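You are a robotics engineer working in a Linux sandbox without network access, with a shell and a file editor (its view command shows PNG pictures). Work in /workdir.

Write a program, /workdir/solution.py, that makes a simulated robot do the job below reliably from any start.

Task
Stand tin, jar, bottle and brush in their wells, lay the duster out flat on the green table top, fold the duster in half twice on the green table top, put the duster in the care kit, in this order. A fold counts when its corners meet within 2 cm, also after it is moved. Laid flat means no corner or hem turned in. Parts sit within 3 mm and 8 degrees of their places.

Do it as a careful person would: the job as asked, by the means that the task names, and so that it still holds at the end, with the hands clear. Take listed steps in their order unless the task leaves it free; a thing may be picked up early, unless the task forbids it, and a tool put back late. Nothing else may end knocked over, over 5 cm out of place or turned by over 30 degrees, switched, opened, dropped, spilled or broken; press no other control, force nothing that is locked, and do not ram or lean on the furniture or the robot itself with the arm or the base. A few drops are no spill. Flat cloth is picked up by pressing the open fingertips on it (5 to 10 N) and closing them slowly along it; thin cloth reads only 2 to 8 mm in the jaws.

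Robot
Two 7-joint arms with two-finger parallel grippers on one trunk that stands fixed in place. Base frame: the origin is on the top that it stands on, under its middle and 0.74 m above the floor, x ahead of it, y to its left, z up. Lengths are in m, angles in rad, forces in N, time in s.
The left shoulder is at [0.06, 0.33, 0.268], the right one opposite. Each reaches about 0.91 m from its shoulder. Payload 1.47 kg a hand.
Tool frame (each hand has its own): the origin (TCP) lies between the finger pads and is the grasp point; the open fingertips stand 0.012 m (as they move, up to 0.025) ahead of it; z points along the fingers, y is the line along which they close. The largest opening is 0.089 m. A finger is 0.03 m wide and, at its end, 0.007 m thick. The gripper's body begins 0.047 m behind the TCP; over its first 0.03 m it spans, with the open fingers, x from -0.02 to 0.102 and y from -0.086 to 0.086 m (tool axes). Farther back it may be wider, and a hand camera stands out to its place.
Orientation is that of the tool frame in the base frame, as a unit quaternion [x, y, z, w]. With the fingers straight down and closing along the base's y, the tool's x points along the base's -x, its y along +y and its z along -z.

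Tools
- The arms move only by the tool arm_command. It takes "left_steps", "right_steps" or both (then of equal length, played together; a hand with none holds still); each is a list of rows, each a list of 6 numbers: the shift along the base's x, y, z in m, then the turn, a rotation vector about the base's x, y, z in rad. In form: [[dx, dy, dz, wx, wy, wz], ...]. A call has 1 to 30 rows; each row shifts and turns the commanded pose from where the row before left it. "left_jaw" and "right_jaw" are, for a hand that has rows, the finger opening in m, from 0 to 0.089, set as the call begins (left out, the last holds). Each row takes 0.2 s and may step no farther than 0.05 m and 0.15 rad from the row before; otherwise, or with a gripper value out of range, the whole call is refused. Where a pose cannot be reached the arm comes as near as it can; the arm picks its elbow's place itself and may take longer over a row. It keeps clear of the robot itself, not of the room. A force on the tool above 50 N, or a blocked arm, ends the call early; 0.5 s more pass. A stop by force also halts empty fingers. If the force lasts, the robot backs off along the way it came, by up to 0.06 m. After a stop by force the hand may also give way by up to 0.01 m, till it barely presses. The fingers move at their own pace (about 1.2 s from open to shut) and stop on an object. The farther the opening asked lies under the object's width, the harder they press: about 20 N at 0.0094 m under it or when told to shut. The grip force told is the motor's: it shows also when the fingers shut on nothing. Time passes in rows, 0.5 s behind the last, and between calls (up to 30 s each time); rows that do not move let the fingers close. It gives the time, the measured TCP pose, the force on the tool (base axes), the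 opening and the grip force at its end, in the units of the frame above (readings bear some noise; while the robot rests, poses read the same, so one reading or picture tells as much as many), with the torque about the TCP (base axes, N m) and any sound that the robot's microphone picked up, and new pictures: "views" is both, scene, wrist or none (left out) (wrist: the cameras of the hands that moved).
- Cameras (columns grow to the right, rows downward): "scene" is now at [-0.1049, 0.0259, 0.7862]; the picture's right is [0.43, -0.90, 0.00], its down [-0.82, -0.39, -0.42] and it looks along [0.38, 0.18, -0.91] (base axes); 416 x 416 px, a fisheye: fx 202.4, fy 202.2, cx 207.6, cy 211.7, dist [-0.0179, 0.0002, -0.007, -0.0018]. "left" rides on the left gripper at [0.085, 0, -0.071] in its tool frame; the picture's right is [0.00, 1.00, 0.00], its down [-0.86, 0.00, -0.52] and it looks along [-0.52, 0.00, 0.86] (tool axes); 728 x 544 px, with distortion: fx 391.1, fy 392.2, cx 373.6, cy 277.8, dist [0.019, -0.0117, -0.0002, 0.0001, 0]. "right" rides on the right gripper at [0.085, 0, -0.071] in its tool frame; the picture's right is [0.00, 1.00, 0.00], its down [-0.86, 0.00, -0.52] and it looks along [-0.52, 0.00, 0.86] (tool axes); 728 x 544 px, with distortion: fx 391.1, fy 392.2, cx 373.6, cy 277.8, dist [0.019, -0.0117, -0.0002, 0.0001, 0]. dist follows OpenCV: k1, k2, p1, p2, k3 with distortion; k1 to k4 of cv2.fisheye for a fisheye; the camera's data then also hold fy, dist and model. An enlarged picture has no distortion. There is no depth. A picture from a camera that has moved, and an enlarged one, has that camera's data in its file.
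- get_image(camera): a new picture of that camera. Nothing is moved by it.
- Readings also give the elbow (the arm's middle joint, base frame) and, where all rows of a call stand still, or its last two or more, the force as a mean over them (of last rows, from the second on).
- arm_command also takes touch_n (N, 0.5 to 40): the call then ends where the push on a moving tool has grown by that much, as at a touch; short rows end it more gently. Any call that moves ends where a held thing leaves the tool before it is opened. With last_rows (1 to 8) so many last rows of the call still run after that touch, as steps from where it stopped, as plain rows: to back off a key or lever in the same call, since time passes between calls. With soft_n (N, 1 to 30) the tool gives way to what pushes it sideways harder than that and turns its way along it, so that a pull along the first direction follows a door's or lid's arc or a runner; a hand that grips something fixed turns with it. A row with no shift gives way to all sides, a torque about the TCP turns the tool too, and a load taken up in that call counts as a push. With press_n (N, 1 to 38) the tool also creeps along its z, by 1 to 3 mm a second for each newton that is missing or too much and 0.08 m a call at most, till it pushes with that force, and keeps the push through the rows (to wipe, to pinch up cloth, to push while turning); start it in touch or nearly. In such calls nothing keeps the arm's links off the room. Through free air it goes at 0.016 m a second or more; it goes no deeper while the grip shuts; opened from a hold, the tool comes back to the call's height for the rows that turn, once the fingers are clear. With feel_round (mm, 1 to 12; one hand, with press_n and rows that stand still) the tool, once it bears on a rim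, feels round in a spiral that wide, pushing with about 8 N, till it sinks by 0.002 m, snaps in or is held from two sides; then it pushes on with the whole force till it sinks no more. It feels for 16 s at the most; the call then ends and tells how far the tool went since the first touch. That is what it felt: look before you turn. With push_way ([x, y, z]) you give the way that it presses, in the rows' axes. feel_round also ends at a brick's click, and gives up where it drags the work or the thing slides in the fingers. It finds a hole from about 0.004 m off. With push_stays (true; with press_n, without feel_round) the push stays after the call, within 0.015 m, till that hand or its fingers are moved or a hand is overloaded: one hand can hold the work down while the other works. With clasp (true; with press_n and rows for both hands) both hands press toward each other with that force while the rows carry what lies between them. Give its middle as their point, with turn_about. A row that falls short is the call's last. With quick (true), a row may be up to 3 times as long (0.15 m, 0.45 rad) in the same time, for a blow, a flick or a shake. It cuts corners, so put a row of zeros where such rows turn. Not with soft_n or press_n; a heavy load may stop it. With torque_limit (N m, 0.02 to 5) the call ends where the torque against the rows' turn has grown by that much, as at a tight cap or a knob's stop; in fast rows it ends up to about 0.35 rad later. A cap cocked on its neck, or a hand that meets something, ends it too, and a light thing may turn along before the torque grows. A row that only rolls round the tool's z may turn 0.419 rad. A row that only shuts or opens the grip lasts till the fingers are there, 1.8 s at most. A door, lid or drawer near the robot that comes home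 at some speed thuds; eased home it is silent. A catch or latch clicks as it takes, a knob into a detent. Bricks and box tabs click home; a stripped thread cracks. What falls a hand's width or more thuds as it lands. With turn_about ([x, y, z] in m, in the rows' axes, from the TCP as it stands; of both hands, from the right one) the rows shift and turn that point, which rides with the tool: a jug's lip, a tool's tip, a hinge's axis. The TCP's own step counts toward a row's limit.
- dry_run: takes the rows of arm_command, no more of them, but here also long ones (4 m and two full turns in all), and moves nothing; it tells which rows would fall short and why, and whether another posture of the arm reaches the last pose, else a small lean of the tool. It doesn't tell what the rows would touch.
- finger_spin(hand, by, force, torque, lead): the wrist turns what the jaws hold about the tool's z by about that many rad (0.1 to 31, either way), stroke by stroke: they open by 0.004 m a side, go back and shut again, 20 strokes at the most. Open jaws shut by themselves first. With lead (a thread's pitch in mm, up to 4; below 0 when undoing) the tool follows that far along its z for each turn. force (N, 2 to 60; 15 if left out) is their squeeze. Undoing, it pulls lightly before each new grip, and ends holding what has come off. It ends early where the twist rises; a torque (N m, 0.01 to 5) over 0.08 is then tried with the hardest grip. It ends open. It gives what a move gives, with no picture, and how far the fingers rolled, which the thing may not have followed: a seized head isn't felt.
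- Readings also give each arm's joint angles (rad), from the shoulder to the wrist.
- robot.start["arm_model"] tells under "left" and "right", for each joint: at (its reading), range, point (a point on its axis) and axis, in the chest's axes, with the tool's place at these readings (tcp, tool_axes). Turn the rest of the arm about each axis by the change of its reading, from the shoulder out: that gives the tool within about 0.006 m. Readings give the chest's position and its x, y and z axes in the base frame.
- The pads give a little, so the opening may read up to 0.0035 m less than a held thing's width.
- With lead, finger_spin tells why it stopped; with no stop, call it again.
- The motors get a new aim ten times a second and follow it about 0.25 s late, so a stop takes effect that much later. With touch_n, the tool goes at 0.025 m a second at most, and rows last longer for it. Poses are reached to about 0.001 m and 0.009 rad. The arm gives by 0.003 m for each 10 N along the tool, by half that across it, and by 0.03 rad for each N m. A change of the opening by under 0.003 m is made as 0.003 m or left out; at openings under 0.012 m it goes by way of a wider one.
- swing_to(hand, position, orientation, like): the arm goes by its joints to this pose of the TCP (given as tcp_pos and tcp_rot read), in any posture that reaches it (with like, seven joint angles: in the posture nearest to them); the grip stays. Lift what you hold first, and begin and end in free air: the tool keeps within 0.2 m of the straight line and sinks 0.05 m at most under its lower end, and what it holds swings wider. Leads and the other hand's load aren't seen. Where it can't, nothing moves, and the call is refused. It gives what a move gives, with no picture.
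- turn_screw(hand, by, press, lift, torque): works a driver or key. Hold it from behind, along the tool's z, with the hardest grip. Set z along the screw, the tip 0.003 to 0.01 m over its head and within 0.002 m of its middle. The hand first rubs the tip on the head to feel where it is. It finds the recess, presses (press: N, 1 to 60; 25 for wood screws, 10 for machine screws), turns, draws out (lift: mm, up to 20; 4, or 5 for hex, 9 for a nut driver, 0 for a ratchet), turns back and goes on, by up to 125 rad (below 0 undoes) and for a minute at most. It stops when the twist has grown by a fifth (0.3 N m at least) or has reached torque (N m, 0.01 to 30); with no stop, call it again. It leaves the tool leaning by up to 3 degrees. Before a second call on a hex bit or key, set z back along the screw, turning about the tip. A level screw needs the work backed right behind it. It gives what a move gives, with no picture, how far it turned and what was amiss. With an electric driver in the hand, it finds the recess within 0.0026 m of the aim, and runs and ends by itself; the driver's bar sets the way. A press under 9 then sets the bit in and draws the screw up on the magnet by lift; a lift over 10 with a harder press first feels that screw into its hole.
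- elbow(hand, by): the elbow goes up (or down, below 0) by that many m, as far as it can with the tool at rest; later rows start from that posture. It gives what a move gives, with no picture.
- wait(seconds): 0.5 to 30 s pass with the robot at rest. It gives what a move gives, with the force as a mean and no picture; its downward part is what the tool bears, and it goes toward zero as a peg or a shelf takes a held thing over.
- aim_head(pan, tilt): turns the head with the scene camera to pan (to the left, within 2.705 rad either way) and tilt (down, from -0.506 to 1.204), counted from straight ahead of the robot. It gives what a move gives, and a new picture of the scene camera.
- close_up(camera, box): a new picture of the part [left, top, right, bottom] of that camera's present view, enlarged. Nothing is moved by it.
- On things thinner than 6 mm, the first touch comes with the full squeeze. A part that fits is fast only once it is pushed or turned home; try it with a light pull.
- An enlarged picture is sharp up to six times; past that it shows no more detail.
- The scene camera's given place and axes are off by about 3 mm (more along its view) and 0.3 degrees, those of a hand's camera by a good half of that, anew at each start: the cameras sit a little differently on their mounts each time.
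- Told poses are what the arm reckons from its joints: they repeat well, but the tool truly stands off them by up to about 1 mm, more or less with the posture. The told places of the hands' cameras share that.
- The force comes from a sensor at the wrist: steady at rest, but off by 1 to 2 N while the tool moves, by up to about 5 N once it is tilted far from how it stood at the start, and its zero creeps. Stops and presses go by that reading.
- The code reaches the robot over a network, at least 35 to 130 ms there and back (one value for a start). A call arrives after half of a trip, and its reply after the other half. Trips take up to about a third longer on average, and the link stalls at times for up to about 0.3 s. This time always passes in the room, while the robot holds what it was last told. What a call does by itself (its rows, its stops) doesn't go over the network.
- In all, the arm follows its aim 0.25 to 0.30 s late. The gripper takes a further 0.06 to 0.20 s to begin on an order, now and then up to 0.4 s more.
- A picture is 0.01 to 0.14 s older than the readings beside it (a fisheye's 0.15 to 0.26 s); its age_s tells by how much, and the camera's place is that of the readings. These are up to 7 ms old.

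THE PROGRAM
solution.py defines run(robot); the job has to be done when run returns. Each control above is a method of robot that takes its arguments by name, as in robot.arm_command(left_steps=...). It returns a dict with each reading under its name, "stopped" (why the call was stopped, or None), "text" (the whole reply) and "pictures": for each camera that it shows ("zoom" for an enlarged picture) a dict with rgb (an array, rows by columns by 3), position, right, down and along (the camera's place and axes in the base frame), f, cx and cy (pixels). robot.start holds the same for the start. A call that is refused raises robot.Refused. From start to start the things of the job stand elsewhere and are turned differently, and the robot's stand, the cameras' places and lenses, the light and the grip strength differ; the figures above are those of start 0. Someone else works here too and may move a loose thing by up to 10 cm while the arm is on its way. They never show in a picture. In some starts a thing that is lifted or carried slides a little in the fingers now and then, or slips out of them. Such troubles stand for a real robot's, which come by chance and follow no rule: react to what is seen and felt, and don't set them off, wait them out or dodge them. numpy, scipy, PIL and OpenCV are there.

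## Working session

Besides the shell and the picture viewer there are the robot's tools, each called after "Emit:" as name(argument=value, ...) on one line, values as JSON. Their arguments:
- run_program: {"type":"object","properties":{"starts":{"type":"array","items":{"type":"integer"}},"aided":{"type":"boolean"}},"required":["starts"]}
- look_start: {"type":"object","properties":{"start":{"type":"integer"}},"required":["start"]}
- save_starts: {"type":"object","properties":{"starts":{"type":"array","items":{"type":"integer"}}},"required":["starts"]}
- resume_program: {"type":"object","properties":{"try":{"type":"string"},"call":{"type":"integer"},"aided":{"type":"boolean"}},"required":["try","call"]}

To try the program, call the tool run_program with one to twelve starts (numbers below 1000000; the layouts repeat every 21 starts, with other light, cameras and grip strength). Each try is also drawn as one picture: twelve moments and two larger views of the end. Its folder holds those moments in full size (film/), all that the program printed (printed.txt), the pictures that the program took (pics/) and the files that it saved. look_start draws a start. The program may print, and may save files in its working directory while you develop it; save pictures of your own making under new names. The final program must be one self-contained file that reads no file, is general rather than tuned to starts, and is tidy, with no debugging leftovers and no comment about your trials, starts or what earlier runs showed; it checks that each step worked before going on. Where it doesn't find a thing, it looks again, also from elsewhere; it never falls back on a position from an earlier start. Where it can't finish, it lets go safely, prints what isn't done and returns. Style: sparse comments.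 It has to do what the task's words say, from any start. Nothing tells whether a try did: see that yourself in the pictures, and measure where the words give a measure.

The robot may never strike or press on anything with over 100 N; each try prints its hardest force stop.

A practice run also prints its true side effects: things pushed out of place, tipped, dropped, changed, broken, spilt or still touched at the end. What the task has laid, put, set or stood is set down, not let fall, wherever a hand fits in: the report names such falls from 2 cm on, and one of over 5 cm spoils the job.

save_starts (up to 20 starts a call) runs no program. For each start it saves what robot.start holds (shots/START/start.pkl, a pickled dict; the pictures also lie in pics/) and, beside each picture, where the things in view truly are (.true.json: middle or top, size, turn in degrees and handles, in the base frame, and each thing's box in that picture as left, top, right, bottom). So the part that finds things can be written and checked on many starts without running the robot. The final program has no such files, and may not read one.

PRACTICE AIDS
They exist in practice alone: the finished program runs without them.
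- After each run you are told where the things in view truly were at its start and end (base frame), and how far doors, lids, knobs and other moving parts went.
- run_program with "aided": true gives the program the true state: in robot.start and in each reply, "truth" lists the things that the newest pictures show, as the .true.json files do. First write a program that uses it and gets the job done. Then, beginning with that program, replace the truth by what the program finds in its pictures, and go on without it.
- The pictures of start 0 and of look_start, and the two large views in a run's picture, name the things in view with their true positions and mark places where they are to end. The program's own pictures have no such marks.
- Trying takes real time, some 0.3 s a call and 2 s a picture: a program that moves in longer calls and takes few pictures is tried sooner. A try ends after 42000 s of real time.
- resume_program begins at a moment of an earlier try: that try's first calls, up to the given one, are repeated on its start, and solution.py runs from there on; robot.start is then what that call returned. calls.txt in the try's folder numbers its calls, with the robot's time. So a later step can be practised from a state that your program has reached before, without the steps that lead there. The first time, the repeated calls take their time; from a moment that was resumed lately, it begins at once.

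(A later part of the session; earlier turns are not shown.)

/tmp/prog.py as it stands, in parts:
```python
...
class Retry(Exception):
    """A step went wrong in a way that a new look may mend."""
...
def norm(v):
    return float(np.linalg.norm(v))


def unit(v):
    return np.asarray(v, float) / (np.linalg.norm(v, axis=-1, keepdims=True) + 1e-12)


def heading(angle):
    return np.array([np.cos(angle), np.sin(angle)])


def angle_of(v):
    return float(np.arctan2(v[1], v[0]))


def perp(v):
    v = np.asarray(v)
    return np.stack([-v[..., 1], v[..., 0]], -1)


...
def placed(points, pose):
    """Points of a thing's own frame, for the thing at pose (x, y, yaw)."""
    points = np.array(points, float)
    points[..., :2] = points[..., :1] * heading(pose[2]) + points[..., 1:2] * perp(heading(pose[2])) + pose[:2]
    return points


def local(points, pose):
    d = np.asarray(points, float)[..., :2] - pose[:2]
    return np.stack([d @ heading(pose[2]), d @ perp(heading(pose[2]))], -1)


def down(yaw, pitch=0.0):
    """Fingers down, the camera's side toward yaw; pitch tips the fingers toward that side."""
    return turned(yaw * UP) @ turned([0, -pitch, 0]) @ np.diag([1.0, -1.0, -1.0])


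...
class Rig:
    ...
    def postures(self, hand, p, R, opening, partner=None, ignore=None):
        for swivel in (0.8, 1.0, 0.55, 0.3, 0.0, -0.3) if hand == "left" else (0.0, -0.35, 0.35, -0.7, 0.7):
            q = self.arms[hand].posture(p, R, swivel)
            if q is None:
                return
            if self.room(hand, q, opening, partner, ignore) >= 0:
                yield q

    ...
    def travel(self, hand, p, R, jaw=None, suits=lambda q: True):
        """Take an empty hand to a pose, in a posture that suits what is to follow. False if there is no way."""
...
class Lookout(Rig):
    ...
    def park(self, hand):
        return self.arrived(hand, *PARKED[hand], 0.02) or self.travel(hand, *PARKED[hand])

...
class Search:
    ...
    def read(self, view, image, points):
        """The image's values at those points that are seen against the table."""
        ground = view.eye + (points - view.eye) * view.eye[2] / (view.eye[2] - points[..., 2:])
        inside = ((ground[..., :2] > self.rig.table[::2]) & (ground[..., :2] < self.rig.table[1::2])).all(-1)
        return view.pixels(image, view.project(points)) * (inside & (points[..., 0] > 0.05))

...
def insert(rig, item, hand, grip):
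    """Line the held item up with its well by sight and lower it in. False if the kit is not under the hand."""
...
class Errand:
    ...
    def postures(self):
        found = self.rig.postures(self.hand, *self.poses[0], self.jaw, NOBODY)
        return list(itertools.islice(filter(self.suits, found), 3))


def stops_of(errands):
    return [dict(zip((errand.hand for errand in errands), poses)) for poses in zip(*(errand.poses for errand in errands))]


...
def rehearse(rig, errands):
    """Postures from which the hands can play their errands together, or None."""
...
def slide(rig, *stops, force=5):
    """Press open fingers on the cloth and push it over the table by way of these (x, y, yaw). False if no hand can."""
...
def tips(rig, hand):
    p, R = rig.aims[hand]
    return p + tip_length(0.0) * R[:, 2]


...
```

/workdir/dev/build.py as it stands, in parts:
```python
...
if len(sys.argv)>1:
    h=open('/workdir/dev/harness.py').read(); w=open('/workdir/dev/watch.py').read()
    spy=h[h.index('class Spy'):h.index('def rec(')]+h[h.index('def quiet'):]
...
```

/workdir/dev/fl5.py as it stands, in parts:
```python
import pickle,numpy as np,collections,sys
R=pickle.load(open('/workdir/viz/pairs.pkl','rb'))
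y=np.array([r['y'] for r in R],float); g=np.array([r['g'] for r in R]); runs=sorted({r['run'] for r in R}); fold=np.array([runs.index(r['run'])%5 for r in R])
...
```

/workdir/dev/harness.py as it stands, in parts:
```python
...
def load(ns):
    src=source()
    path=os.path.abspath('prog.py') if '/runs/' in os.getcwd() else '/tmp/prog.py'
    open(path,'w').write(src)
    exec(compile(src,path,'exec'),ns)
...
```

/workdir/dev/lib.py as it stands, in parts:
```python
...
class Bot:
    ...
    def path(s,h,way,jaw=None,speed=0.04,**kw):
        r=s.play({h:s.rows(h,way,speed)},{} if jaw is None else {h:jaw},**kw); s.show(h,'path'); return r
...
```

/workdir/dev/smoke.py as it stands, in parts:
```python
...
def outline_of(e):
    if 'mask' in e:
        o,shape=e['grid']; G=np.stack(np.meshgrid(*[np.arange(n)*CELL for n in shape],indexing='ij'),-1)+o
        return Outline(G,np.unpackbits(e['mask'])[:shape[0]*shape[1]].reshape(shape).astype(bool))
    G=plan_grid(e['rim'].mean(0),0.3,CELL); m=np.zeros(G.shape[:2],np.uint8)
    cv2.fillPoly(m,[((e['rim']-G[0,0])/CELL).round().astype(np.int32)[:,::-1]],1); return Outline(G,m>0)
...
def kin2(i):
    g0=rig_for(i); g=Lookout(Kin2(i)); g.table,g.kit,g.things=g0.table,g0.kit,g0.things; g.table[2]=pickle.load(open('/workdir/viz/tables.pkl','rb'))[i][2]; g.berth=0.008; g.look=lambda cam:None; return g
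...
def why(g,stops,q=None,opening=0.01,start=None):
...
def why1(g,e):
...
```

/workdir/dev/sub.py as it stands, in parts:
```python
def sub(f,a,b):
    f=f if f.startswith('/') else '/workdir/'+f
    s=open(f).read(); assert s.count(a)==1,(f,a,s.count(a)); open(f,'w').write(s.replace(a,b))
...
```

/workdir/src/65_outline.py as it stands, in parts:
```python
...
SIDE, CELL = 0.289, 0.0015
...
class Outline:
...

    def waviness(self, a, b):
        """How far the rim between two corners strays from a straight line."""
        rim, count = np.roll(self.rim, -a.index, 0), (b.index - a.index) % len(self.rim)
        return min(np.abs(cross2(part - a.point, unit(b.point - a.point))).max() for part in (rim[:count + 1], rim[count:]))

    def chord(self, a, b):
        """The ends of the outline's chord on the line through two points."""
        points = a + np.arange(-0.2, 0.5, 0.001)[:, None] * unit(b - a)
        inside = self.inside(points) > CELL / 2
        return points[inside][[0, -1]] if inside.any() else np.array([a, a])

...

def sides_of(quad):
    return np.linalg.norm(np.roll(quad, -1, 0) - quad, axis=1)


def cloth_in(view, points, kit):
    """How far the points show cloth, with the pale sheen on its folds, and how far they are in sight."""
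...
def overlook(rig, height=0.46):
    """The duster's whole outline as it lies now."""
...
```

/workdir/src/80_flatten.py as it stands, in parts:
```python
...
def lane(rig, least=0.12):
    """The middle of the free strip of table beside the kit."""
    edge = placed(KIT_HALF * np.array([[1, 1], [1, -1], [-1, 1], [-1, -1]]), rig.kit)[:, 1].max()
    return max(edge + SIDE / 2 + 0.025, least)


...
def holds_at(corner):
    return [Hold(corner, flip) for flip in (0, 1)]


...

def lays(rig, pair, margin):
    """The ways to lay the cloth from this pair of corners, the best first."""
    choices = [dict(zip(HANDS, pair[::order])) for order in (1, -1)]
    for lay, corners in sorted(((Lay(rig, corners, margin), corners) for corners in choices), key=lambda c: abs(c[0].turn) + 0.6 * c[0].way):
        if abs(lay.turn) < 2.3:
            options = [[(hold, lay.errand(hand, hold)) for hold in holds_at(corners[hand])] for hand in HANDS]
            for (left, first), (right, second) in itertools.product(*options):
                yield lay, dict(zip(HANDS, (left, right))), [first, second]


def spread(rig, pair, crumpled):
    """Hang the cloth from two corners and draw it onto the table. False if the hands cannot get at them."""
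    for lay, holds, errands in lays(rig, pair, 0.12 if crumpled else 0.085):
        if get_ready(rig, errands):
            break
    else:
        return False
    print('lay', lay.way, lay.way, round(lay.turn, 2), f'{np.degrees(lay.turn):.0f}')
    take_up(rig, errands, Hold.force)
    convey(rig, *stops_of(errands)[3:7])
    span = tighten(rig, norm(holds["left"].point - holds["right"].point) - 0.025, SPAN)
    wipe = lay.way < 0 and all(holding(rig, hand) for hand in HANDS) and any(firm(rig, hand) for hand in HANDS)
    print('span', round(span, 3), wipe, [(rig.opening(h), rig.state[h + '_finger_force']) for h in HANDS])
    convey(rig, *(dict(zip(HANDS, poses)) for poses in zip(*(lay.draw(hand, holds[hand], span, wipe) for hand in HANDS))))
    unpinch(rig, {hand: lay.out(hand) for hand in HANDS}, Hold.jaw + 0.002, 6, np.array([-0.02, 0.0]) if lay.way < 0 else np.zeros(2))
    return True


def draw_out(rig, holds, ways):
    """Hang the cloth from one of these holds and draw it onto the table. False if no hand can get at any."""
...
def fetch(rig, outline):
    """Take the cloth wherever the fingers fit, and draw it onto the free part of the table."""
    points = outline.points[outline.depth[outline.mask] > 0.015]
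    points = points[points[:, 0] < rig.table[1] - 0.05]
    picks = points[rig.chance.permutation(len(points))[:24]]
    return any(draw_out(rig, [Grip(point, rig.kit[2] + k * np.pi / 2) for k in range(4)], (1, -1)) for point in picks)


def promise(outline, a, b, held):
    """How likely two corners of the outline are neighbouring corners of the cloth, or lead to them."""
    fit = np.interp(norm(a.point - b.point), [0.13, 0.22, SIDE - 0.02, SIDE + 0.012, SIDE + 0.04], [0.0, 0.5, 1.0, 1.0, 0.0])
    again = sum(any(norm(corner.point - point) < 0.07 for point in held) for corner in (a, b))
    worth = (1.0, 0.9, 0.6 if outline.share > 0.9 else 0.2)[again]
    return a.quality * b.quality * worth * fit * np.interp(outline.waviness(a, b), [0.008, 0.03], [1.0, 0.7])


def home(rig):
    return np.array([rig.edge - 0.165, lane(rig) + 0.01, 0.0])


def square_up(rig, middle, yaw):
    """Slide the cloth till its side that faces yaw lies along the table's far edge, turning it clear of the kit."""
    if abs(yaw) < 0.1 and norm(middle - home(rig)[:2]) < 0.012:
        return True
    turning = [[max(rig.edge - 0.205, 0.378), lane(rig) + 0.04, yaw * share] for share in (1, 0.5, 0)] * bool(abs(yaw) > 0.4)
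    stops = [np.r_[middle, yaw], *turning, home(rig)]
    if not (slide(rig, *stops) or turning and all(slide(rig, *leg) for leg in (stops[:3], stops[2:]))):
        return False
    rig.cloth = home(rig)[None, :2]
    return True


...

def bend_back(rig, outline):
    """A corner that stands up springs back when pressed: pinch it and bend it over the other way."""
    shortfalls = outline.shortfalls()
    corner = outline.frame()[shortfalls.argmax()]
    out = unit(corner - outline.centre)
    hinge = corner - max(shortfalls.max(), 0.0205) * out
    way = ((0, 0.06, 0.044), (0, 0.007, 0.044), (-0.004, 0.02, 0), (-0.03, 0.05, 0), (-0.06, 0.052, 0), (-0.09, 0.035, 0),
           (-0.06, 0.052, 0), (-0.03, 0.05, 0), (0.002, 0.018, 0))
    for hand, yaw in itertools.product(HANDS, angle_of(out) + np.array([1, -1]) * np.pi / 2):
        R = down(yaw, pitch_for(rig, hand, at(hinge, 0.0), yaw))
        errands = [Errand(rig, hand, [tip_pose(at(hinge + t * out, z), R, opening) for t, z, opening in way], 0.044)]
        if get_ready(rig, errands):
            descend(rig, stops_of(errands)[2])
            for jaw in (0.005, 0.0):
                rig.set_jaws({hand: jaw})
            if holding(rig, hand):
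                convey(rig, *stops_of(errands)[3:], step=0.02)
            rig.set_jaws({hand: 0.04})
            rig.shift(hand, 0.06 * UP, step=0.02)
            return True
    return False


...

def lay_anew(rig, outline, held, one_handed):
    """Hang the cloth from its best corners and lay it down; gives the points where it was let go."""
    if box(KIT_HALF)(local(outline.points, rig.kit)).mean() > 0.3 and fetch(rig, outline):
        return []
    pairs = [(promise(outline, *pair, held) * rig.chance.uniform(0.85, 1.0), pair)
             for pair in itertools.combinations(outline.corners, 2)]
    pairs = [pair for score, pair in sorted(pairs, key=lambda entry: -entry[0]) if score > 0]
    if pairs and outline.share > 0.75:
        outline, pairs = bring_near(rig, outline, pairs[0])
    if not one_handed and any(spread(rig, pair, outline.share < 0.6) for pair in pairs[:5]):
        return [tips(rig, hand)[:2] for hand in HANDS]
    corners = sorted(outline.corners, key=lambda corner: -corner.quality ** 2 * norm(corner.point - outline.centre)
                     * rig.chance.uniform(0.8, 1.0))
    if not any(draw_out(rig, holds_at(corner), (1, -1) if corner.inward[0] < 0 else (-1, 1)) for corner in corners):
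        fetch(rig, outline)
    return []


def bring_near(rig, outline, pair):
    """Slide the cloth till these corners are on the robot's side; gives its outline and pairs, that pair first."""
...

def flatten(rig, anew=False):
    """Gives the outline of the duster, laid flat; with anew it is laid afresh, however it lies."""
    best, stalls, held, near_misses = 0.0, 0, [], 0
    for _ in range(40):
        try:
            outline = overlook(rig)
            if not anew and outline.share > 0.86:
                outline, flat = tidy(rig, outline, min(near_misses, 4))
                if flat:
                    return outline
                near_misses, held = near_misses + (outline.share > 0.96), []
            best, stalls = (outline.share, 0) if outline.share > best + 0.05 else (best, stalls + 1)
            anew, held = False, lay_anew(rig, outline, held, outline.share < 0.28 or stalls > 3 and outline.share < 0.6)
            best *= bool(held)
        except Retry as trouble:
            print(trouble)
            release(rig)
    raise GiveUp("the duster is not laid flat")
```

```bash
cd /workdir && python - <<'E'
import sys; sys.path.insert(0,'dev')
from sub import *
f='src/65_outline.py'
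between(f,'    def waviness(self, a, b):','    def chord(self, a, b):','')
sub(f,'''def sides_of(quad):
    return np.linalg.norm(np.roll(quad, -1, 0) - quad, axis=1)


''','')
f='src/80_flatten.py'
between(f,'def promise(outline, a, b, held):','def home(rig):','''def promise(outline, a, b, held):
    """Roughly the log odds that two corners of the outline are neighbouring corners of the cloth:
    one stands far out, they face each other and about one hem's length of rim lies between them."""
    span, count = b.point - a.point, len(outline.rim)
    between = min((b.index - a.index) % count, (a.index - b.index) % count)
    again = all(was_held(corner, held) for corner in (a, b)) and outline.share < 0.9
    return (24 * max(norm(corner.point - outline.centre) for corner in (a, b)) + 0.35 * np.log(a.quality * b.quality)
            + 0.75 * min(a.inward @ unit(span), -b.inward @ unit(span)) - 8 * abs(between * CELL - 0.28) - 4.3 * between / count
            - 80 * max(norm(span) - SIDE - 0.002, 0) - again)


def was_held(corner, held):
    return any(norm(corner.point - point) < 0.07 for point in held)


def best_pairs(rig, outline, held):
    pairs = [(a, b) for a, b in itertools.combinations(outline.corners, 2) if 0.15 < norm(a.point - b.point) < SIDE + 0.04]
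    return sorted(pairs, key=lambda pair: rig.chance.normal(0, 0.12) - promise(outline, *pair, held))[:5]


''')
between(f,'def square_up(rig, middle, yaw):','def bend_back(','''def square_up(rig, start, goal):
    """Slide the cloth from one (x, y, yaw) to another, turning it clear of the kit."""
    if abs(start[2]) < 0.1 and norm(start[:2] - goal[:2]) < 0.012:
        return True
    turning = [[max(rig.edge - 0.205, 0.378), lane(rig) + 0.04, start[2] * share] for share in (1, 0.5, 0)] * bool(abs(start[2]) > 0.4)
    stops = [start, *turning, goal]
    if not (slide(rig, *stops) or turning and all(slide(rig, *leg) for leg in (stops[:3], stops[2:]))):
        return False
    rig.cloth = goal[None, :2]
    return True


def wipe_hem(rig, middle, yaw):
    """Slide a hem out over the table's far edge and back, which turns out what is tucked under it."""
    start = home(rig) - [0.03, 0, 0]
    return square_up(rig, np.r_[middle, yaw], home(rig)) and slide(rig, start, start + [0.12, 0, 0], start - [0.01, 0, 0])


''')
between(f,'def lay_anew(','def flatten(','''def bring_near(rig, outline, pair, margin):
    """Slide the cloth till these corners are on the robot's side; gives them as they should lie then, or None if that is of no use."""
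    points = np.array([corner.point for corner in pair])
    away = perp(unit(points[0] - points[1]))
    deep = outline.points[outline.depth[outline.mask] > min(0.06, outline.depth.max() - 0.005)]
    start = np.r_[deep[cdist(deep, [outline.centre]).argmin()], angle_of(away * (away @ (pair[0].inward + pair[1].inward)))]
    goal, pair = home(rig) - at(local(points.mean(0), start) + [0.135, 0], 0.0), copy.deepcopy(pair)
    for corner in pair:
        corner.point, corner.inward = placed(local(corner.point, start), goal), local(corner.inward, start * [0, 0, 1])
    if outline.depth.max() < 0.04 or abs(start[2]) < 0.3 and norm(start[:2] - goal[:2]) < 0.04:
        return None
    if not any(rehearse(rig, errands) for *_, errands in lays(rig, pair, margin)):
        return None
    before = rig.state["clock"]
    return pair if square_up(rig, start, goal) or rig.state["clock"] > before else None


def spread_best(rig, outline, held):
    """Spread the cloth from the best pair of corners that the hands can get at. An open cloth is always turned to the robot first."""
    margin, is_open = 0.12 if outline.share < 0.6 else 0.085, outline.share > 0.75
    for pair in best_pairs(rig, outline, held):
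        if not is_open and spread(rig, pair, margin):
            return True
        expected = bring_near(rig, outline, pair, margin)
        if expected:
            outline = overlook(rig)
            a, b = (min(outline.corners, key=lambda corner: norm(corner.point - wanted.point)) for wanted in expected)
            if any(spread(rig, pair, margin) for pair in [(a, b)] * (a is not b) + best_pairs(rig, outline, [])):
                return True
            raise Retry("the hands cannot get at the duster's corners")
        if is_open and spread(rig, pair, margin):
            return True
    return False


def lay_anew(rig, outline, held, one_handed):
    """Hang the cloth from its best corners and lay it down; gives the points where it was let go."""
    if box(KIT_HALF)(local(outline.points, rig.kit)).mean() > 0.3 and fetch(rig, outline):
        return []
    if not one_handed and spread_best(rig, outline, held):
        return [tips(rig, hand)[:2] for hand in HANDS]
    corners = sorted(outline.corners, key=lambda corner: corner.quality ** 2 * norm(corner.point - outline.centre)
                     * rig.chance.uniform(0.8, 1.0) * (0.2 if was_held(corner, held) else 1.0), reverse=True)
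    if not any(draw_out(rig, holds_at(corner), (1, -1) if corner.inward[0] < 0 else (-1, 1)) for corner in corners):
        fetch(rig, outline)
    return [min((tips(rig, hand) for hand in HANDS), key=lambda tip: tip[2])[:2]]


''')
sub(f,'''def spread(rig, pair, crumpled):''','''def spread(rig, pair, margin):''')
sub(f,'lays(rig, pair, 0.12 if crumpled else 0.085)','lays(rig, pair, margin)')
sub(f,'''outline.share < 0.28 or stalls > 3 and outline.share < 0.6)
            best *= bool(held)''','''outline.share < 0.27 or stalls > 3 and outline.share < 0.6)
            best *= len(held) == 2''')
sub(f,'for _ in range(40):','for _ in range(50):')
s=open('dev/watch.py').read()
open('dev/watch.py','w').write(s.replace("LOG=[]\n","LOG=[]\ndef sides_of(quad): return np.linalg.norm(np.roll(quad,-1,0)-quad,axis=1)\n",1))
E
cat dev/sub.py; cat dev/smoke.py; cat dev/build.py
```

```text
def sub(f,a,b):
    f=f if f.startswith('/') else '/workdir/'+f
    s=open(f).read(); assert s.count(a)==1,(f,a,s.count(a)); open(f,'w').write(s.replace(a,b))
def between(f,a,b,new):
    f='/workdir/'+f; s=open(f).read(); i=s.index(a); k=s.index(b,i) if b else len(s); open(f,'w').write(s[:i]+new+s[k:])
import sys; sys.path.insert(0,'/workdir/dev')
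import harness,pickle,glob,time,os,collections,numpy as np
src=open('/workdir/dev/fake.py').read().replace('from fit1 import *','')
harness.load(globals()); exec(src)
def outline_of(e):
    if 'mask' in e:
        o,shape=e['grid']; G=np.stack(np.meshgrid(*[np.arange(n)*CELL for n in shape],indexing='ij'),-1)+o
        return Outline(G,np.unpackbits(e['mask'])[:shape[0]*shape[1]].reshape(shape).astype(bool))
    G=plan_grid(e['rim'].mean(0),0.3,CELL); m=np.zeros(G.shape[:2],np.uint8)
    cv2.fillPoly(m,[((e['rim']-G[0,0])/CELL).round().astype(np.int32)[:,::-1]],1); return Outline(G,m>0)
def square(c,yaw,half=SIDE/2+0.002):
    G=plan_grid(c,0.25,CELL); return Outline(G,box(half)(local(G,np.r_[c,yaw])))
class Kin2(Kin):
    def out(s):
        r=super().out()
        for h in HANDS: r.update({h+'_opening':max(s.o[h],0.0015),h+'_finger_force':20,h+'_contact_force':[0,0,0]})
        return r
def kin2(i):
    g0=rig_for(i); g=Lookout(Kin2(i)); g.table,g.kit,g.things=g0.table,g0.kit,g0.things; g.table[2]=pickle.load(open('/workdir/viz/tables.pkl','rb'))[i][2]; g.berth=0.008; g.look=lambda cam:None; return g
def logs(pat): return [(int(d.split('start')[-1])%21,e) for d in sorted(glob.glob('/workdir/runs/'+pat)) if glob.glob(d+'/log.pkl') for e in pickle.load(open(d+'/log.pkl','rb'))]
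def terms(g,hand,q,opening,partner):
    arm=g.arms[hand]; upper,lower,tool=arm.spheres(q,opening); moving=np.vstack([upper[5:],lower,tool]); things=list(g.things.values())
    T=dict(wall=g.table[3]-0.005-(moving[:,1]+moving[:,3]).max(),trunk=gap(moving,TRUNK)-0.015,utrunk=gap(upper[5:],TRUNK)-0.032,partner=gap(moving,partner)-0.01,
      arms=gap(lower,partner[:ARM_BEADS])-0.018,elbows=min(gap(upper[11:],partner),gap(moving,partner[11:15]))-0.044,tool_arm=gap(tool,partner[:ARM_BEADS])-0.03,arm_tool=gap(moving[:-len(tool)],partner[ARM_BEADS:])-0.03,self=gap(np.vstack([lower[3:],tool]),upper[:9])-0.01,
      slack=(arm.slack(q)-0.04)/10,far=g.table[1]+0.19-(tool[:,0]+tool[:,3]).max(),things=gap(tool,np.vstack(things))-0.004 if things else 1,lthings=gap(lower,np.vstack(things))-0.02 if things else 1,rear=(moving[:,0]-moving[:,3]).min()+ELBOW_ROOM[hand],
      ground=(tool[:,2]-tool[:,3]*0.9-g.ground(tool)).min()+0.002,low=(lower[:,2]-lower[:,3]-g.ground(lower)).min()-0.006)
    k=min(T,key=T.get); return k,round(float(T[k]),3)
def why(g,stops,q=None,opening=0.01,start=None):
    q=dict(q or {h:g.joints(h) for h in HANDS}); paths=together(start or {h:g.aims[h] for h in stops[0]},*stops); worst=(1,)
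    for n,poses in enumerate(zip(*paths.values())):
        for h,pose in zip(paths,poses):
            q[h]=g.arms[h].advance(q[h],*pose)
            if q[h] is None: return ('unreachable',h,n,pose[0].round(3),worst)
        for h in paths:
            k,v=terms(g,h,q[h],opening,g.body(other(h),q[other(h)],opening)); worst=min(worst,(v,k,h,n,tuple(paths[h][n][0].round(3).tolist()),q[h].round(1).tolist() if k=='slack' else ''))
    return worst
def hem(o,n): return sorted(o.corners,key=lambda c:-c.point@np.array(n))[:2]
def why1(g,e):
    out=[]; arm=g.arms[e.hand]
    for q in g.postures(e.hand,*e.poses[0],e.jaw,NOBODY):
        sw=arm.swivel(q); res='ok'
        for k in range(1,len(e.poses)):
            for pose in line(e.poses[k-1],e.poses[k]):
                q=arm.advance(q,*pose)
                if q is None: res=f'unreach@{k}'; break
                n,v=terms(g,e.hand,q,e.jaw if k<3 else 0.01,NOBODY)
                if v<0: res=f'{n}@{k}'+(str(np.argmin(np.minimum(q-arm.limits[:,0],arm.limits[:,1]-q))) if n=='slack' else ''); break
                if e.hand=='left' and not(abs(q[1])>0.25 and q[3]<2.84+0.4*np.clip(abs(q[1])-0.3,0,0.3)): res=f'q@{k}{q[[0,1,3]].round(1)}'; break
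            if res!='ok': break
        out.append(f'{sw:.1f}:{res}')
    return ' '.join(out[:3])
def rect(c,yaw,half):
    G=plan_grid(c,0.25,CELL); return Outline(G,box(half)(local(G,np.r_[c,yaw])))
if __name__=='__main__':
    L=iter([e for i,e in logs('049_start4')][:8]+[logs('058_start4')[1][1]])
    def overlook(rig,*a):
        o=outline_of(next(L)); print('look',round(o.area/SIDE**2,2),(o.shortfalls()*1000).round()); return o
    t=time.time()
    try: flatten(kin2(4))
    except StopIteration: print('end')
    print(time.time()-t)
"""build.py [body.py]: writes a self-contained solution.py; with a body, wrapped in the logging of dev/."""
import sys,re; sys.path.insert(0,'/workdir/dev')
import harness
s=harness.source()
if len(sys.argv)>1:
    h=open('/workdir/dev/harness.py').read(); w=open('/workdir/dev/watch.py').read()
    spy=h[h.index('class Spy'):h.index('def rec(')]+h[h.index('def quiet'):]
    spy=re.sub(r"        if 'arm_model' not in s.start:\n.*\n","",spy)
    w=w[:w.index('def start(')].replace('harness.','')+w[w.index('def corners('):w.index('def true_pair')]+w[w.index('def mm('):]
    s+='\n\nimport os, pickle, time\nnp.set_printoptions(precision=4, suppress=True, linewidth=170)\n'+spy+w+open(sys.argv[1]).read()
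open('/workdir/solution.py','w').write(s); compile(s,'solution.py','exec')
```

```bash
cd /workdir && python - <<'E'
import sys; sys.path.insert(0,'dev')
from sub import *
f='src/80_flatten.py'
sub(f,'''    before = rig.state["clock"]
    return pair if square_up(rig, start, goal) or rig.state["clock"] > before else None
''','''    if not square_up(rig, start, goal):
        raise Retry("no hand can slide the duster")
    return pair
''')
sub(f,'outline.share < 0.27 or stalls > 3 and outline.share < 0.6)','outline.share < 0.27 or stalls > (3 if outline.share < 0.6 else 6))')
E
cat > dev/k8.py <<'E'
exec(open('/workdir/dev/smoke.py').read().split("if __name__")[0])
D=[x for x in pickle.load(open('/workdir/viz/flat_data.pkl','rb')) if '/124' in x[0]][int(sys.argv[1])::int(sys.argv[2])]
class Done(Exception): pass
_p=print
def print(*a): pass
def take_up(*a,**k): raise Done('lay')
def overlook(*a,**k): raise Done('slid')
_s=spread; _b=bring_near
for d,k,e,prev,nxt in D:
    o=outline_of(e)
    if o.share<0.27: continue
    g=kin2(int(d.split('start')[-1])%21); g.park('right'); g.travel('left',at(np.clip(o.centre,[0.3,-0.3],[0.5,0.25]),0.46)-down(0,0.42)@LENS,down(0,0.42),0.089); log=[]; t=time.time()
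    def spread(*a): log.append('s'); return _s(*a)
    def bring_near(*a): log.append('b'); return _b(*a)
    try: r=spread_best(g,o,[])
    except (Done,Retry) as x: r=x
    _p(d[-3:],e['n'],round(o.share,2),''.join(log),r,round(time.time()-t),flush=True)
E
(timeout 500 python dev/k8.py 0 4 > /tmp/o1 2>&1 & timeout 500 python dev/k8.py 2 4 > /tmp/o2 2>&1; wait); paste /tmp/o1 /tmp/o2
```

```text
148 249 0.38 sbs lay 5	148 204 0.4 sbsbsbsbsb False 9
148 515 0.52 sbs lay 2	148 314 0.64 s lay 2
152 229 0.41 sbsbsbsbsb False 11	148 573 0.48 s lay 1
152 373 0.54 sbsbsbsbsb False 11	148 690 0.46 sbs lay 4
152 574 0.44 s lay 2	148 805 0.42 sbsbsbsbsb False 6
152 685 0.38 sbsbsbsbsb False 7	149 192 0.46 s lay 1
153 252 0.38 sb slid 2	152 296 0.45 s lay 2
153 407 0.42 s lay 2	152 526 0.49 s lay 2
154 119 0.28 sbsbsbsbsb False 8	152 621 0.32 sbsbsbsbsb False 14
154 265 0.65 sb slid 3	152 745 0.34 sbs lay 3
154 406 0.85 b slid 1	153 179 0.35 sbsbsb slid 9
156 459 0.6 sb slid 3	153 335 0.46 sbsb slid 3
156 678 0.53 sb slid 3	153 575 0.89 bs lay 2
161 309 0.57 s lay 2	154 197 0.43 sbsbsbsbs lay 12
162 144 0.28 sbsbsbsbsb False 11	154 334 0.4 s lay 2
162 523 0.28 sbsbsbsb False 9	154 665 0.5 s lay 1
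162 710 0.72 s lay 2	156 390 0.32 s lay 2
163 141 0.3 sbsbsb slid 6	156 622 0.51 s lay 2
163 295 0.62 s lay 2	161 191 0.4 s lay 2
163 427 0.43 sbsbsb slid 5	161 464 0.86 b slid 1
165 181 0.34 sb slid 3	162 234 0.7 s lay 3
165 298 0.39 sbs lay 4	162 586 0.57 sb slid 3
165 465 0.55 sb slid 2	162 791 0.88 b slid 1
165 775 0.32 sbsbsbsbsb False 11	163 213 0.59 sbs lay 4
166 323 0.42 sbsbs lay 6	165 241 0.32 s lay 2
166 433 0.28 sbs lay 3	165 365 0.33 sbs lay 6
166 636 0.57 sbsbsbs lay 6	166 274 0.27 sbsbsbsbsb False 7
166 734 0.51 sbsbsbsbsb False 7	166 382 0.34 sbsbs lay 6
167 188 0.35 s lay 2	166 486 0.27 sbsbsbsbs lay 9
167 408 0.41 s lay 2	166 589 0.45 s lay 2
167 534 0.66 sb slid 3	166 676 0.35 sbsbsbsbsb False 10
	167 340 0.51 s lay 2
	167 455 0.3 sbsbsbsbs lay 14
	167 704 0.47 s lay 3
```

```bash
cd /workdir && cat > dev/k9.py <<'E'
exec(open('/workdir/dev/smoke.py').read().split("if __name__")[0])
D=[x for x in pickle.load(open('/workdir/viz/flat_data.pkl','rb')) if '/124' in x[0]][int(sys.argv[1])::int(sys.argv[2])]
for d,k,e,prev,nxt in D:
    o=outline_of(e)
    if o.share<0.3 or o.share>0.6: continue
    g=kin2(int(d.split('start')[-1])%21); P=best_pairs(g,o,[])
    pair=P[0]; points=np.array([c.point for c in pair]); away=perp(unit(points[0]-points[1])); yaw=angle_of(away*(away@(pair[0].inward+pair[1].inward)))
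    start=np.r_[points.mean(0),yaw]; goal=home(g)-[0.135,0,0]; pair=copy.deepcopy(pair)
    for c in pair: c.point,c.inward=placed(local(c.point,start),goal),local(c.inward,start*[0,0,1])
    L=list(lays(g,pair,0.12))
    if any(rehearse(g,es) for *_,es in L): print(d[-3:],e['n'],'ok'); continue
    pair=sorted(pair,key=lambda c:-c.point[1])
    print(d[-3:],e['n'],round(o.share,2),'w',round(L[0][0].width,3),'in',[round(np.degrees(angle_of(c.inward))) for c in pair],'goal',goal.round(2))
    for lay,holds,es in L:
        if all(x.postures for x in es):
            q={x.hand:x.postures[0] for x in es}; S=stops_of(es); print('    both',why(g,S[1:],q,start=S[0])[:5])
    for x in (L[0][2][0],L[2][2][0],L[0][2][1],L[1][2][1]):
        if not x.postures: print('    ',x.hand,why1(g,x))
E
(timeout 500 python dev/k9.py 0 4 > /tmp/o1 2>&1 & timeout 500 python dev/k9.py 2 4 > /tmp/o2 2>&1; wait); cat /tmp/o1 /tmp/o2 | cut -c1-150
```

```text
148 249 0.38 w 0.243 in [-75, 27] goal [0.25 0.14 0.  ]
     left 0.8:ok 1.0:ok 0.5:ok
     left 0.8:ok 1.0:ok 0.5:ok
     right -0.0:slack@66 -0.3:slack@66 -0.7:slack@20
148 515 0.52 w 0.286 in [-29, 51] goal [0.25 0.14 0.  ]
     left 0.8:ok 1.0:ok 0.5:q@7[-1.3 -0.2  1.8]
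     left 0.8:ok 1.0:ok 0.5:q@7[-1.3 -0.2  1.8]
     right -0.3:slack@16 0.3:slack@16 -0.7:slack@20
152 229 0.41 w 0.272 in [-94, 37] goal [0.3  0.19 0.  ]
     left 0.8:self@2 1.0:self@1 0.6:q@2[-0.3 -0.5  3. ]
     left 0.8:self@2 1.0:self@1 0.6:q@2[-0.3 -0.5  3. ]
152 373 0.54 w 0.265 in [-51, 75] goal [0.3  0.19 0.  ]
     left 0.8:ok 1.0:ok 0.5:ok
     left 0.8:ok 1.0:ok 0.5:ok
152 574 0.44 w 0.271 in [-49, 14] goal [0.3  0.19 0.  ]
     left 0.8:ok 1.0:ok 0.5:ok
     left 0.8:ok 1.0:ok 0.5:ok
152 685 0.38 w 0.232 in [-65, 38] goal [0.3  0.19 0.  ]
     left 0.8:ok 1.0:ok 0.5:ok
     left 0.8:ok 1.0:ok 0.5:ok
153 252 ok
153 407 ok
156 459 ok
156 678 ok
161 309 ok
163 427 0.43 w 0.192 in [-80, 48] goal [0.29 0.15 0.  ]
    both (-0.057, 'arms', 'left', 3, (0.302, 0.2, 0.087))
    both (-0.057, 'arms', 'left', 3, (0.302, 0.2, 0.087))
    both (-0.057, 'arms', 'left', 3, (0.302, 0.2, 0.087))
    both (-0.057, 'arms', 'left', 3, (0.302, 0.2, 0.087))
165 181 ok
165 298 0.39 w 0.188 in [-55, 20] goal [0.29 0.14 0.  ]
     left 0.8:ok 1.0:ok 0.5:ok
     left 0.8:ok 1.0:ok 0.5:ok
165 465 ok
165 775 0.32 w 0.263 in [-70, 42] goal [0.29 0.14 0.  ]
     left 0.8:ok 1.0:ok 0.5:ok
     left 0.8:ok 1.0:ok 0.5:ok
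166 323 0.42 w 0.245 in [-56, 81] goal [0.25 0.23 0.  ]
     left 0.8:ok 1.0:ok 0.5:ok
     left 0.8:ok 1.0:ok 0.5:ok
166 636 0.57 w 0.26 in [-57, 60] goal [0.25 0.23 0.  ]
     left 0.8:ok 1.0:ok 0.5:ok
     left 0.8:ok 1.0:ok 0.5:ok
166 734 0.51 w 0.196 in [-78, 33] goal [0.25 0.23 0.  ]
     left 0.8:self@2 1.0:self@2 0.5:self@2
     left 0.8:self@2 1.0:self@2 0.5:self@2
167 188 ok
167 408 ok
148 204 0.4 w 0.217 in [-8, 65] goal [0.25 0.14 0.  ]
     left 0.8:ok 1.0:ok 0.5:ok
     left 0.8:ok 1.0:ok 0.5:ok
     right 0.0:slack@16 0.4:slack@16 -0.7:slack@20
148 573 0.48 w 0.296 in [-51, 50] goal [0.25 0.14 0.  ]
     left 0.8:ok 1.0:ok 0.5:q@7[-1.3 -0.2  1.8]
     left 0.8:ok 1.0:ok 0.5:q@7[-1.3 -0.2  1.8]
     right -0.3:slack@26 0.3:slack@16 -0.7:slack@20
148 690 0.46 w 0.251 in [-90, 54] goal [0.25 0.14 0.  ]
     left 0.8:ok 1.0:ok 0.5:ok
     left 0.8:ok 1.0:ok 0.5:ok
     right -0.3:slack@16 0.3:slack@16 -0.7:slack@20
148 805 0.42 w 0.24 in [-35, 79] goal [0.25 0.14 0.  ]
     left 0.8:ok 1.0:ok 0.5:ok
     left 0.8:ok 1.0:ok 0.5:ok
     right 0.0:slack@56 -0.4:slack@46 0.4:slack@26
149 192 ok
152 296 0.45 w 0.286 in [-57, 68] goal [0.3  0.19 0.  ]
     left 0.8:ok 1.0:ok 0.5:ok
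     left 0.8:ok 1.0:ok 0.5:ok
152 526 0.49 w 0.285 in [-40, 40] goal [0.3  0.19 0.  ]
     left 0.8:ok 1.0:ok 0.5:ok
     left 0.8:ok 1.0:ok 0.5:ok
152 621 0.32 w 0.239 in [-113, 23] goal [0.3  0.19 0.  ]
     left 0.8:self@2 0.6:q@2[-0.8 -0.4  2.9] 0.3:q@2[-0.5 -0.4  2.9]
     left 0.8:self@2 0.6:q@2[-0.8 -0.4  2.9] 0.3:q@2[-0.5 -0.4  2.9]
152 745 0.34 w 0.186 in [-58, 78] goal [0.3  0.19 0.  ]
     left 0.8:ok 1.0:ok 0.5:ok
     left 0.8:ok 1.0:ok 0.5:ok
153 179 0.35 w 0.197 in [-62, 62] goal [0.3  0.13 0.  ]
    both (-0.042, 'arms', 'left', 3, (0.326, 0.187, 0.086))
    both (-0.055, 'arm_tool', 'left', 10, (0.31, 0.178, 0.196))
    both (-0.042, 'arms', 'left', 3, (0.326, 0.187, 0.086))
    both (-0.055, 'arm_tool', 'left', 10, (0.31, 0.178, 0.196))
153 335 ok
154 197 0.43 w 0.202 in [-43, 92] goal [0.3  0.13 0.  ]
    both (-0.028, 'arm_tool', 'left', 12, (0.338, 0.182, 0.246))
    both (-0.059, 'partner', 'left', 11, (0.322, 0.182, 0.221))
    both (-0.028, 'arm_tool', 'left', 12, (0.338, 0.182, 0.246))
    both (-0.059, 'partner', 'left', 11, (0.322, 0.182, 0.221))
154 334 ok
154 665 ok
156 390 ok
156 622 ok
161 191 ok
162 586 ok
163 213 0.59 w 0.194 in [-35, 52] goal [0.29 0.15 0.  ]
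     left 0.8:ok 1.0:ok 0.5:ok
     left 0.8:ok 1.0:ok 0.5:ok
165 241 ok
165 365 0.33 w 0.189 in [-68, 28] goal [0.29 0.14 0.  ]
     left 0.8:ok 1.0:ok 0.5:ok
     left 0.8:ok 1.0:ok 0.5:ok
166 382 0.34 w 0.246 in [-77, 39] goal [0.25 0.23 0.  ]
     left 0.8:self@2 1.0:self@1 0.5:q@2[-0.5 -0.3  2.9]
     left 0.8:self@2 1.0:self@1 0.5:q@2[-0.5 -0.3  2.9]
166 589 0.45 w 0.248 in [-28, 68] goal [0.25 0.23 0.  ]
     left 0.8:ok 1.0:ok 0.5:ok
     left 0.8:ok 1.0:ok 0.5:ok
166 676 0.35 w 0.259 in [-102, 54] goal [0.25 0.23 0.  ]
     left 0.8:q@1[-1.  -0.8  3. ] 1.0:q@1[-1.  -0.8  3. ] 0.6:q@1[-0.9 -0.8  3. ]
     left 0.8:q@1[-1.  -0.8  3. ] 1.0:q@1[-1.  -0.8  3. ] 0.6:q@1[-0.9 -0.8  3. ]
167 340 ok
167 704 ok
```

```bash
cd /workdir && cat > dev/k10.py <<'E'
exec(open('/workdir/dev/smoke.py').read().split("if __name__")[0])
D=[x for x in pickle.load(open('/workdir/viz/flat_data.pkl','rb')) if '/124' in x[0]][int(sys.argv[1])::int(sys.argv[2])]
GO=[(dx,dy,yaw) for dx in (0.3,0.24,0.18) for dy in (0.0,) for yaw in (-0.8,-0.4,0,0.4)]+[(dx,0.0,np.pi+yaw) for dx in (0.06,0.13) for yaw in (-0.8,-0.4,0,0.4)]
out=[]
for d,k,e,prev,nxt in D:
    o=outline_of(e)
    if o.share<0.3 or o.share>0.6: continue
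    g=kin2(int(d.split('start')[-1])%21); P=best_pairs(g,o,[]); s=''
    for dx,dy,gy in GO:
        pair=P[0]; points=np.array([c.point for c in pair]); away=perp(unit(points[0]-points[1])); yaw=angle_of(away*(away@(pair[0].inward+pair[1].inward)))
        start=np.r_[points.mean(0),yaw]; goal=np.array([g.edge-dx,lane(g)+dy,gy]); pair=copy.deepcopy(pair)
        for c in pair: c.point,c.inward=placed(local(c.point,start),goal),heading(angle_of(c.inward)+gy-yaw)
        s+='.#'[any(rehearse(g,es) for *_,es in lays(g,pair,0.12))]+' '*(gy in(0.4,np.pi+0.4))
    print(d[-3:],e['n'],f'{norm(points[0]-points[1]):.2f}',s,flush=True)
E
time (timeout 560 python dev/k10.py 0 6 > /tmp/o1 2>&1 & timeout 560 python dev/k10.py 2 6 > /tmp/o2 2>&1; wait); cat /tmp/o1 /tmp/o2 | sort | cut -c1-150
```

```text
148 204 0.22 .... .... .... .... .... 
148 515 0.29 .#.. ..#. ..## ###. ###. 
148 690 0.25 .... ##.. .#.. .### .### 
148 805 0.24 .... .... .... .### .### 
152 296 0.29 #... ##.. #.#. #### #### 
152 373 0.27 .... ##.. #... #### #### 
152 574 0.27 .... ##.. ##.. #### #### 
152 621 0.24 ##.. .... ..#. .### ..## 
152 745 0.19 .... .... .... .... .... 
153 252 0.27 #### #### #### #### #### 
153 335 0.29 #### #### #### #### #### 
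154 334 0.26 ###. ###. ###. #### #### 
154 665 0.28 #### ###. ###. #### #### 
156 459 0.28 #### #### #### #### #### 
156 622 0.28 #### #### #### #### #### 
161 191 0.27 ###. .### ###. #### #### 
162 586 0.25 #.#. .### .### .### .### 
163 213 0.19 .... .... .... .... .... 
163 427 0.19 .... .... .... .... .... 
165 181 0.28 #### ##.# #### #### #### 
165 241 0.29 #### #### #### #### #### 
165 365 0.19 .... .... .... .... .... 
165 465 0.26 #... .#.# .##. #### .### 
165 775 0.26 #... #### #### #### #### 
166 323 0.25 .... .... .... .### #### 
166 589 0.25 .... .... .... #### #### 
166 636 0.26 .... .... .... #### #### 
166 734 0.20 .... .... .... .... .... 
167 340 0.29 ###. #### #### #### #### 
167 408 0.26 #### #### #### #### .### 
167 704 0.27 #### #### #### #### #### 
real	4m3.192s
user	7m9.928s
sys	0m0.220s
```

```bash
cd /workdir && sed -i "s/^R=pickle.load(open('\/workdir\/viz\/pairs.pkl','rb'))/R=[r for r in pickle.load(open('\/workdir\/viz\/pairs.pkl','rb')) if r['dist']>0.225]/" dev/fl5.py && python /tmp/a.py | cut -c1-260
```

```text
090 1 0
095 86 0
124 105 2
[' F=45 l1.6 r2.1 s214 !', ' N=60 l0.5 r2.0 s214 !']
old ({1: (0.13), 2: (0.12), 3: (0.27), 4: (0.4), 5: (0.53), 6: (0.87)}, (0.442))
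off 0.3933 ({1: (0.13), 2: (0.17), 3: (0.27), 4: (0.3), 5: (0.47), 6: (0.82)}, (0.412))
over0.29 0.3772 ({1: (0.13), 2: (0.17), 3: (0.29), 4: (0.32), 5: (0.51), 6: (0.81)}, (0.425))
imin 0.3538 ({1: (0.13), 2: (0.16), 3: (0.39), 4: (0.48), 5: (0.59), 6: (0.82)}, (0.487))
blunt 0.3452 ({1: (0.13), 2: (0.16), 3: (0.37), 4: (0.46), 5: (0.64), 6: (0.86)}, (0.498))
radmin/diam 0.3306 ({1: (0.13), 2: (0.16), 3: (0.41), 4: (0.48), 5: (0.61), 6: (0.85)}, (0.502))
side 0.3255 ({1: (0.1), 2: (0.18), 3: (0.42), 4: (0.45), 5: (0.62), 6: (0.83)}, (0.499))
wav 0.3164 ({1: (0.1), 2: (0.18), 3: (0.41), 4: (0.49), 5: (0.64), 6: (0.85)}, (0.509))
isdiam 0.3143 ({1: (0.1), 2: (0.18), 3: (0.43), 4: (0.5), 5: (0.66), 6: (0.86)}, (0.522))
diam 0.313 ({1: (0.1), 2: (0.19), 3: (0.43), 4: (0.5), 5: (0.65), 6: (0.85)}, (0.519))
0.313 ({1: (0.1), 2: (0.19), 3: (0.43), 4: (0.5), 5: (0.65), 6: (0.85)}, (0.519)) {'off': 55.63, 'over0.29': -34.99, 'imin': 1.94, 'blunt': -1.05, 'radmin/diam': -9.46, 'side': 9.62, 'wav': -25.37, 'isdiam': -9.56, 'diam': -8.12} 1.4027355846245035
0.3399 ({1: (0.13), 2: (0.16), 3: (0.39), 4: (0.5), 5: (0.66), 6: (0.89)}, (0.519)) {'off': 18.42, 'over0.29': -88.3, 'rad>': 23.22, 'logq': 0.33, 'imin': 2.06, 'rimoff': -5.39} -6.2188330862694565
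0.3276 ({1: (0.13), 2: (0.17), 3: (0.43), 4: (0.49), 5: (0.6), 6: (0.83)}, (0.503)) {'off': 13.63, 'over0.29': -54.11, 'rad>': 39.82, 'logq': 0.44, 'imin': 2.57, 'rimoff': -3.48, 'dist': -24.55} -2.5273514444456113
0.3273 ({1: (0.13), 2: (0.17), 3: (0.43), 4: (0.49), 5: (0.63), 6: (0.83)}, (0.509)) {'off': 14.01, 'over0.29': -53.97, 'rad>': 39.38, 'logq': 0.43, 'imin': 2.49, 'rimoff': -3.52, 'dist': -23.44, 'held<': -0.26} -2.693283113904409
0.3358 ({1: (0.13), 2: (0.17), 3: (0.44), 4: (0.51), 5: (0.67), 6: (0.89)}, (0.534)) {'off': 7.14, 'over0.29': -85.67, 'rad>': 22.55, 'logq': 0.38, 'imin': 2.19, 'rimoff': -1.53, 'rimshare': -7.97} -2.780824369595426
0.3364 ({1: (0.13), 2: (0.16), 3: (0.43), 4: (0.5), 5: (0.67), 6: (0.88)}, (0.526)) {'over0.29': -87.08, 'rad>': 25.49, 'logq': 0.41, 'imin': 2.2, 'rimoff': -0.56, 'rimshare': -11.17} -1.6961842351643779
[(0.2, array([0.23, 0.25, 0.28])), (0.3, array([0.23, 0.26, 0.29])), (0.4, array([0.23, 0.26, 0.29])), (0.7, array([0.23, 0.25, 0.29]))]
0.3365 ({1: (0.13), 2: (0.16), 3: (0.43), 4: (0.5), 5: (0.67), 6: (0.88)}, (0.526)) {'over0.29': -87.79, 'rad>': 24.8, 'logq': 0.39, 'imin': 2.27, 'rimoff': 0.66, 'rimshare': -10.96, 'wav': -2.88} -1.6574437963227275
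[(0.2, array([0.23, 0.25, 0.28])), (0.3, array([0.23, 0.26, 0.29])), (0.4, array([0.23, 0.26, 0.29])), (0.7, array([0.23, 0.25, 0.29]))]
0.3369 ({1: (0.13), 2: (0.17), 3: (0.42), 4: (0.51), 5: (0.65), 6: (0.87)}, (0.523)) {'over0.29': -86.21, 'rad>': 23.01, 'blunt': -0.77, 'imin': 2.25, 'rimoff': 0.39, 'rimshare': -12.46} -1.0651730608306784
[(0.2, array([0.24, 0.25, 0.28])), (0.3, array([0.23, 0.26, 0.29])), (0.4, array([0.23, 0.26, 0.29])), (0.7, array([0.23, 0.25, 0.29]))]
```

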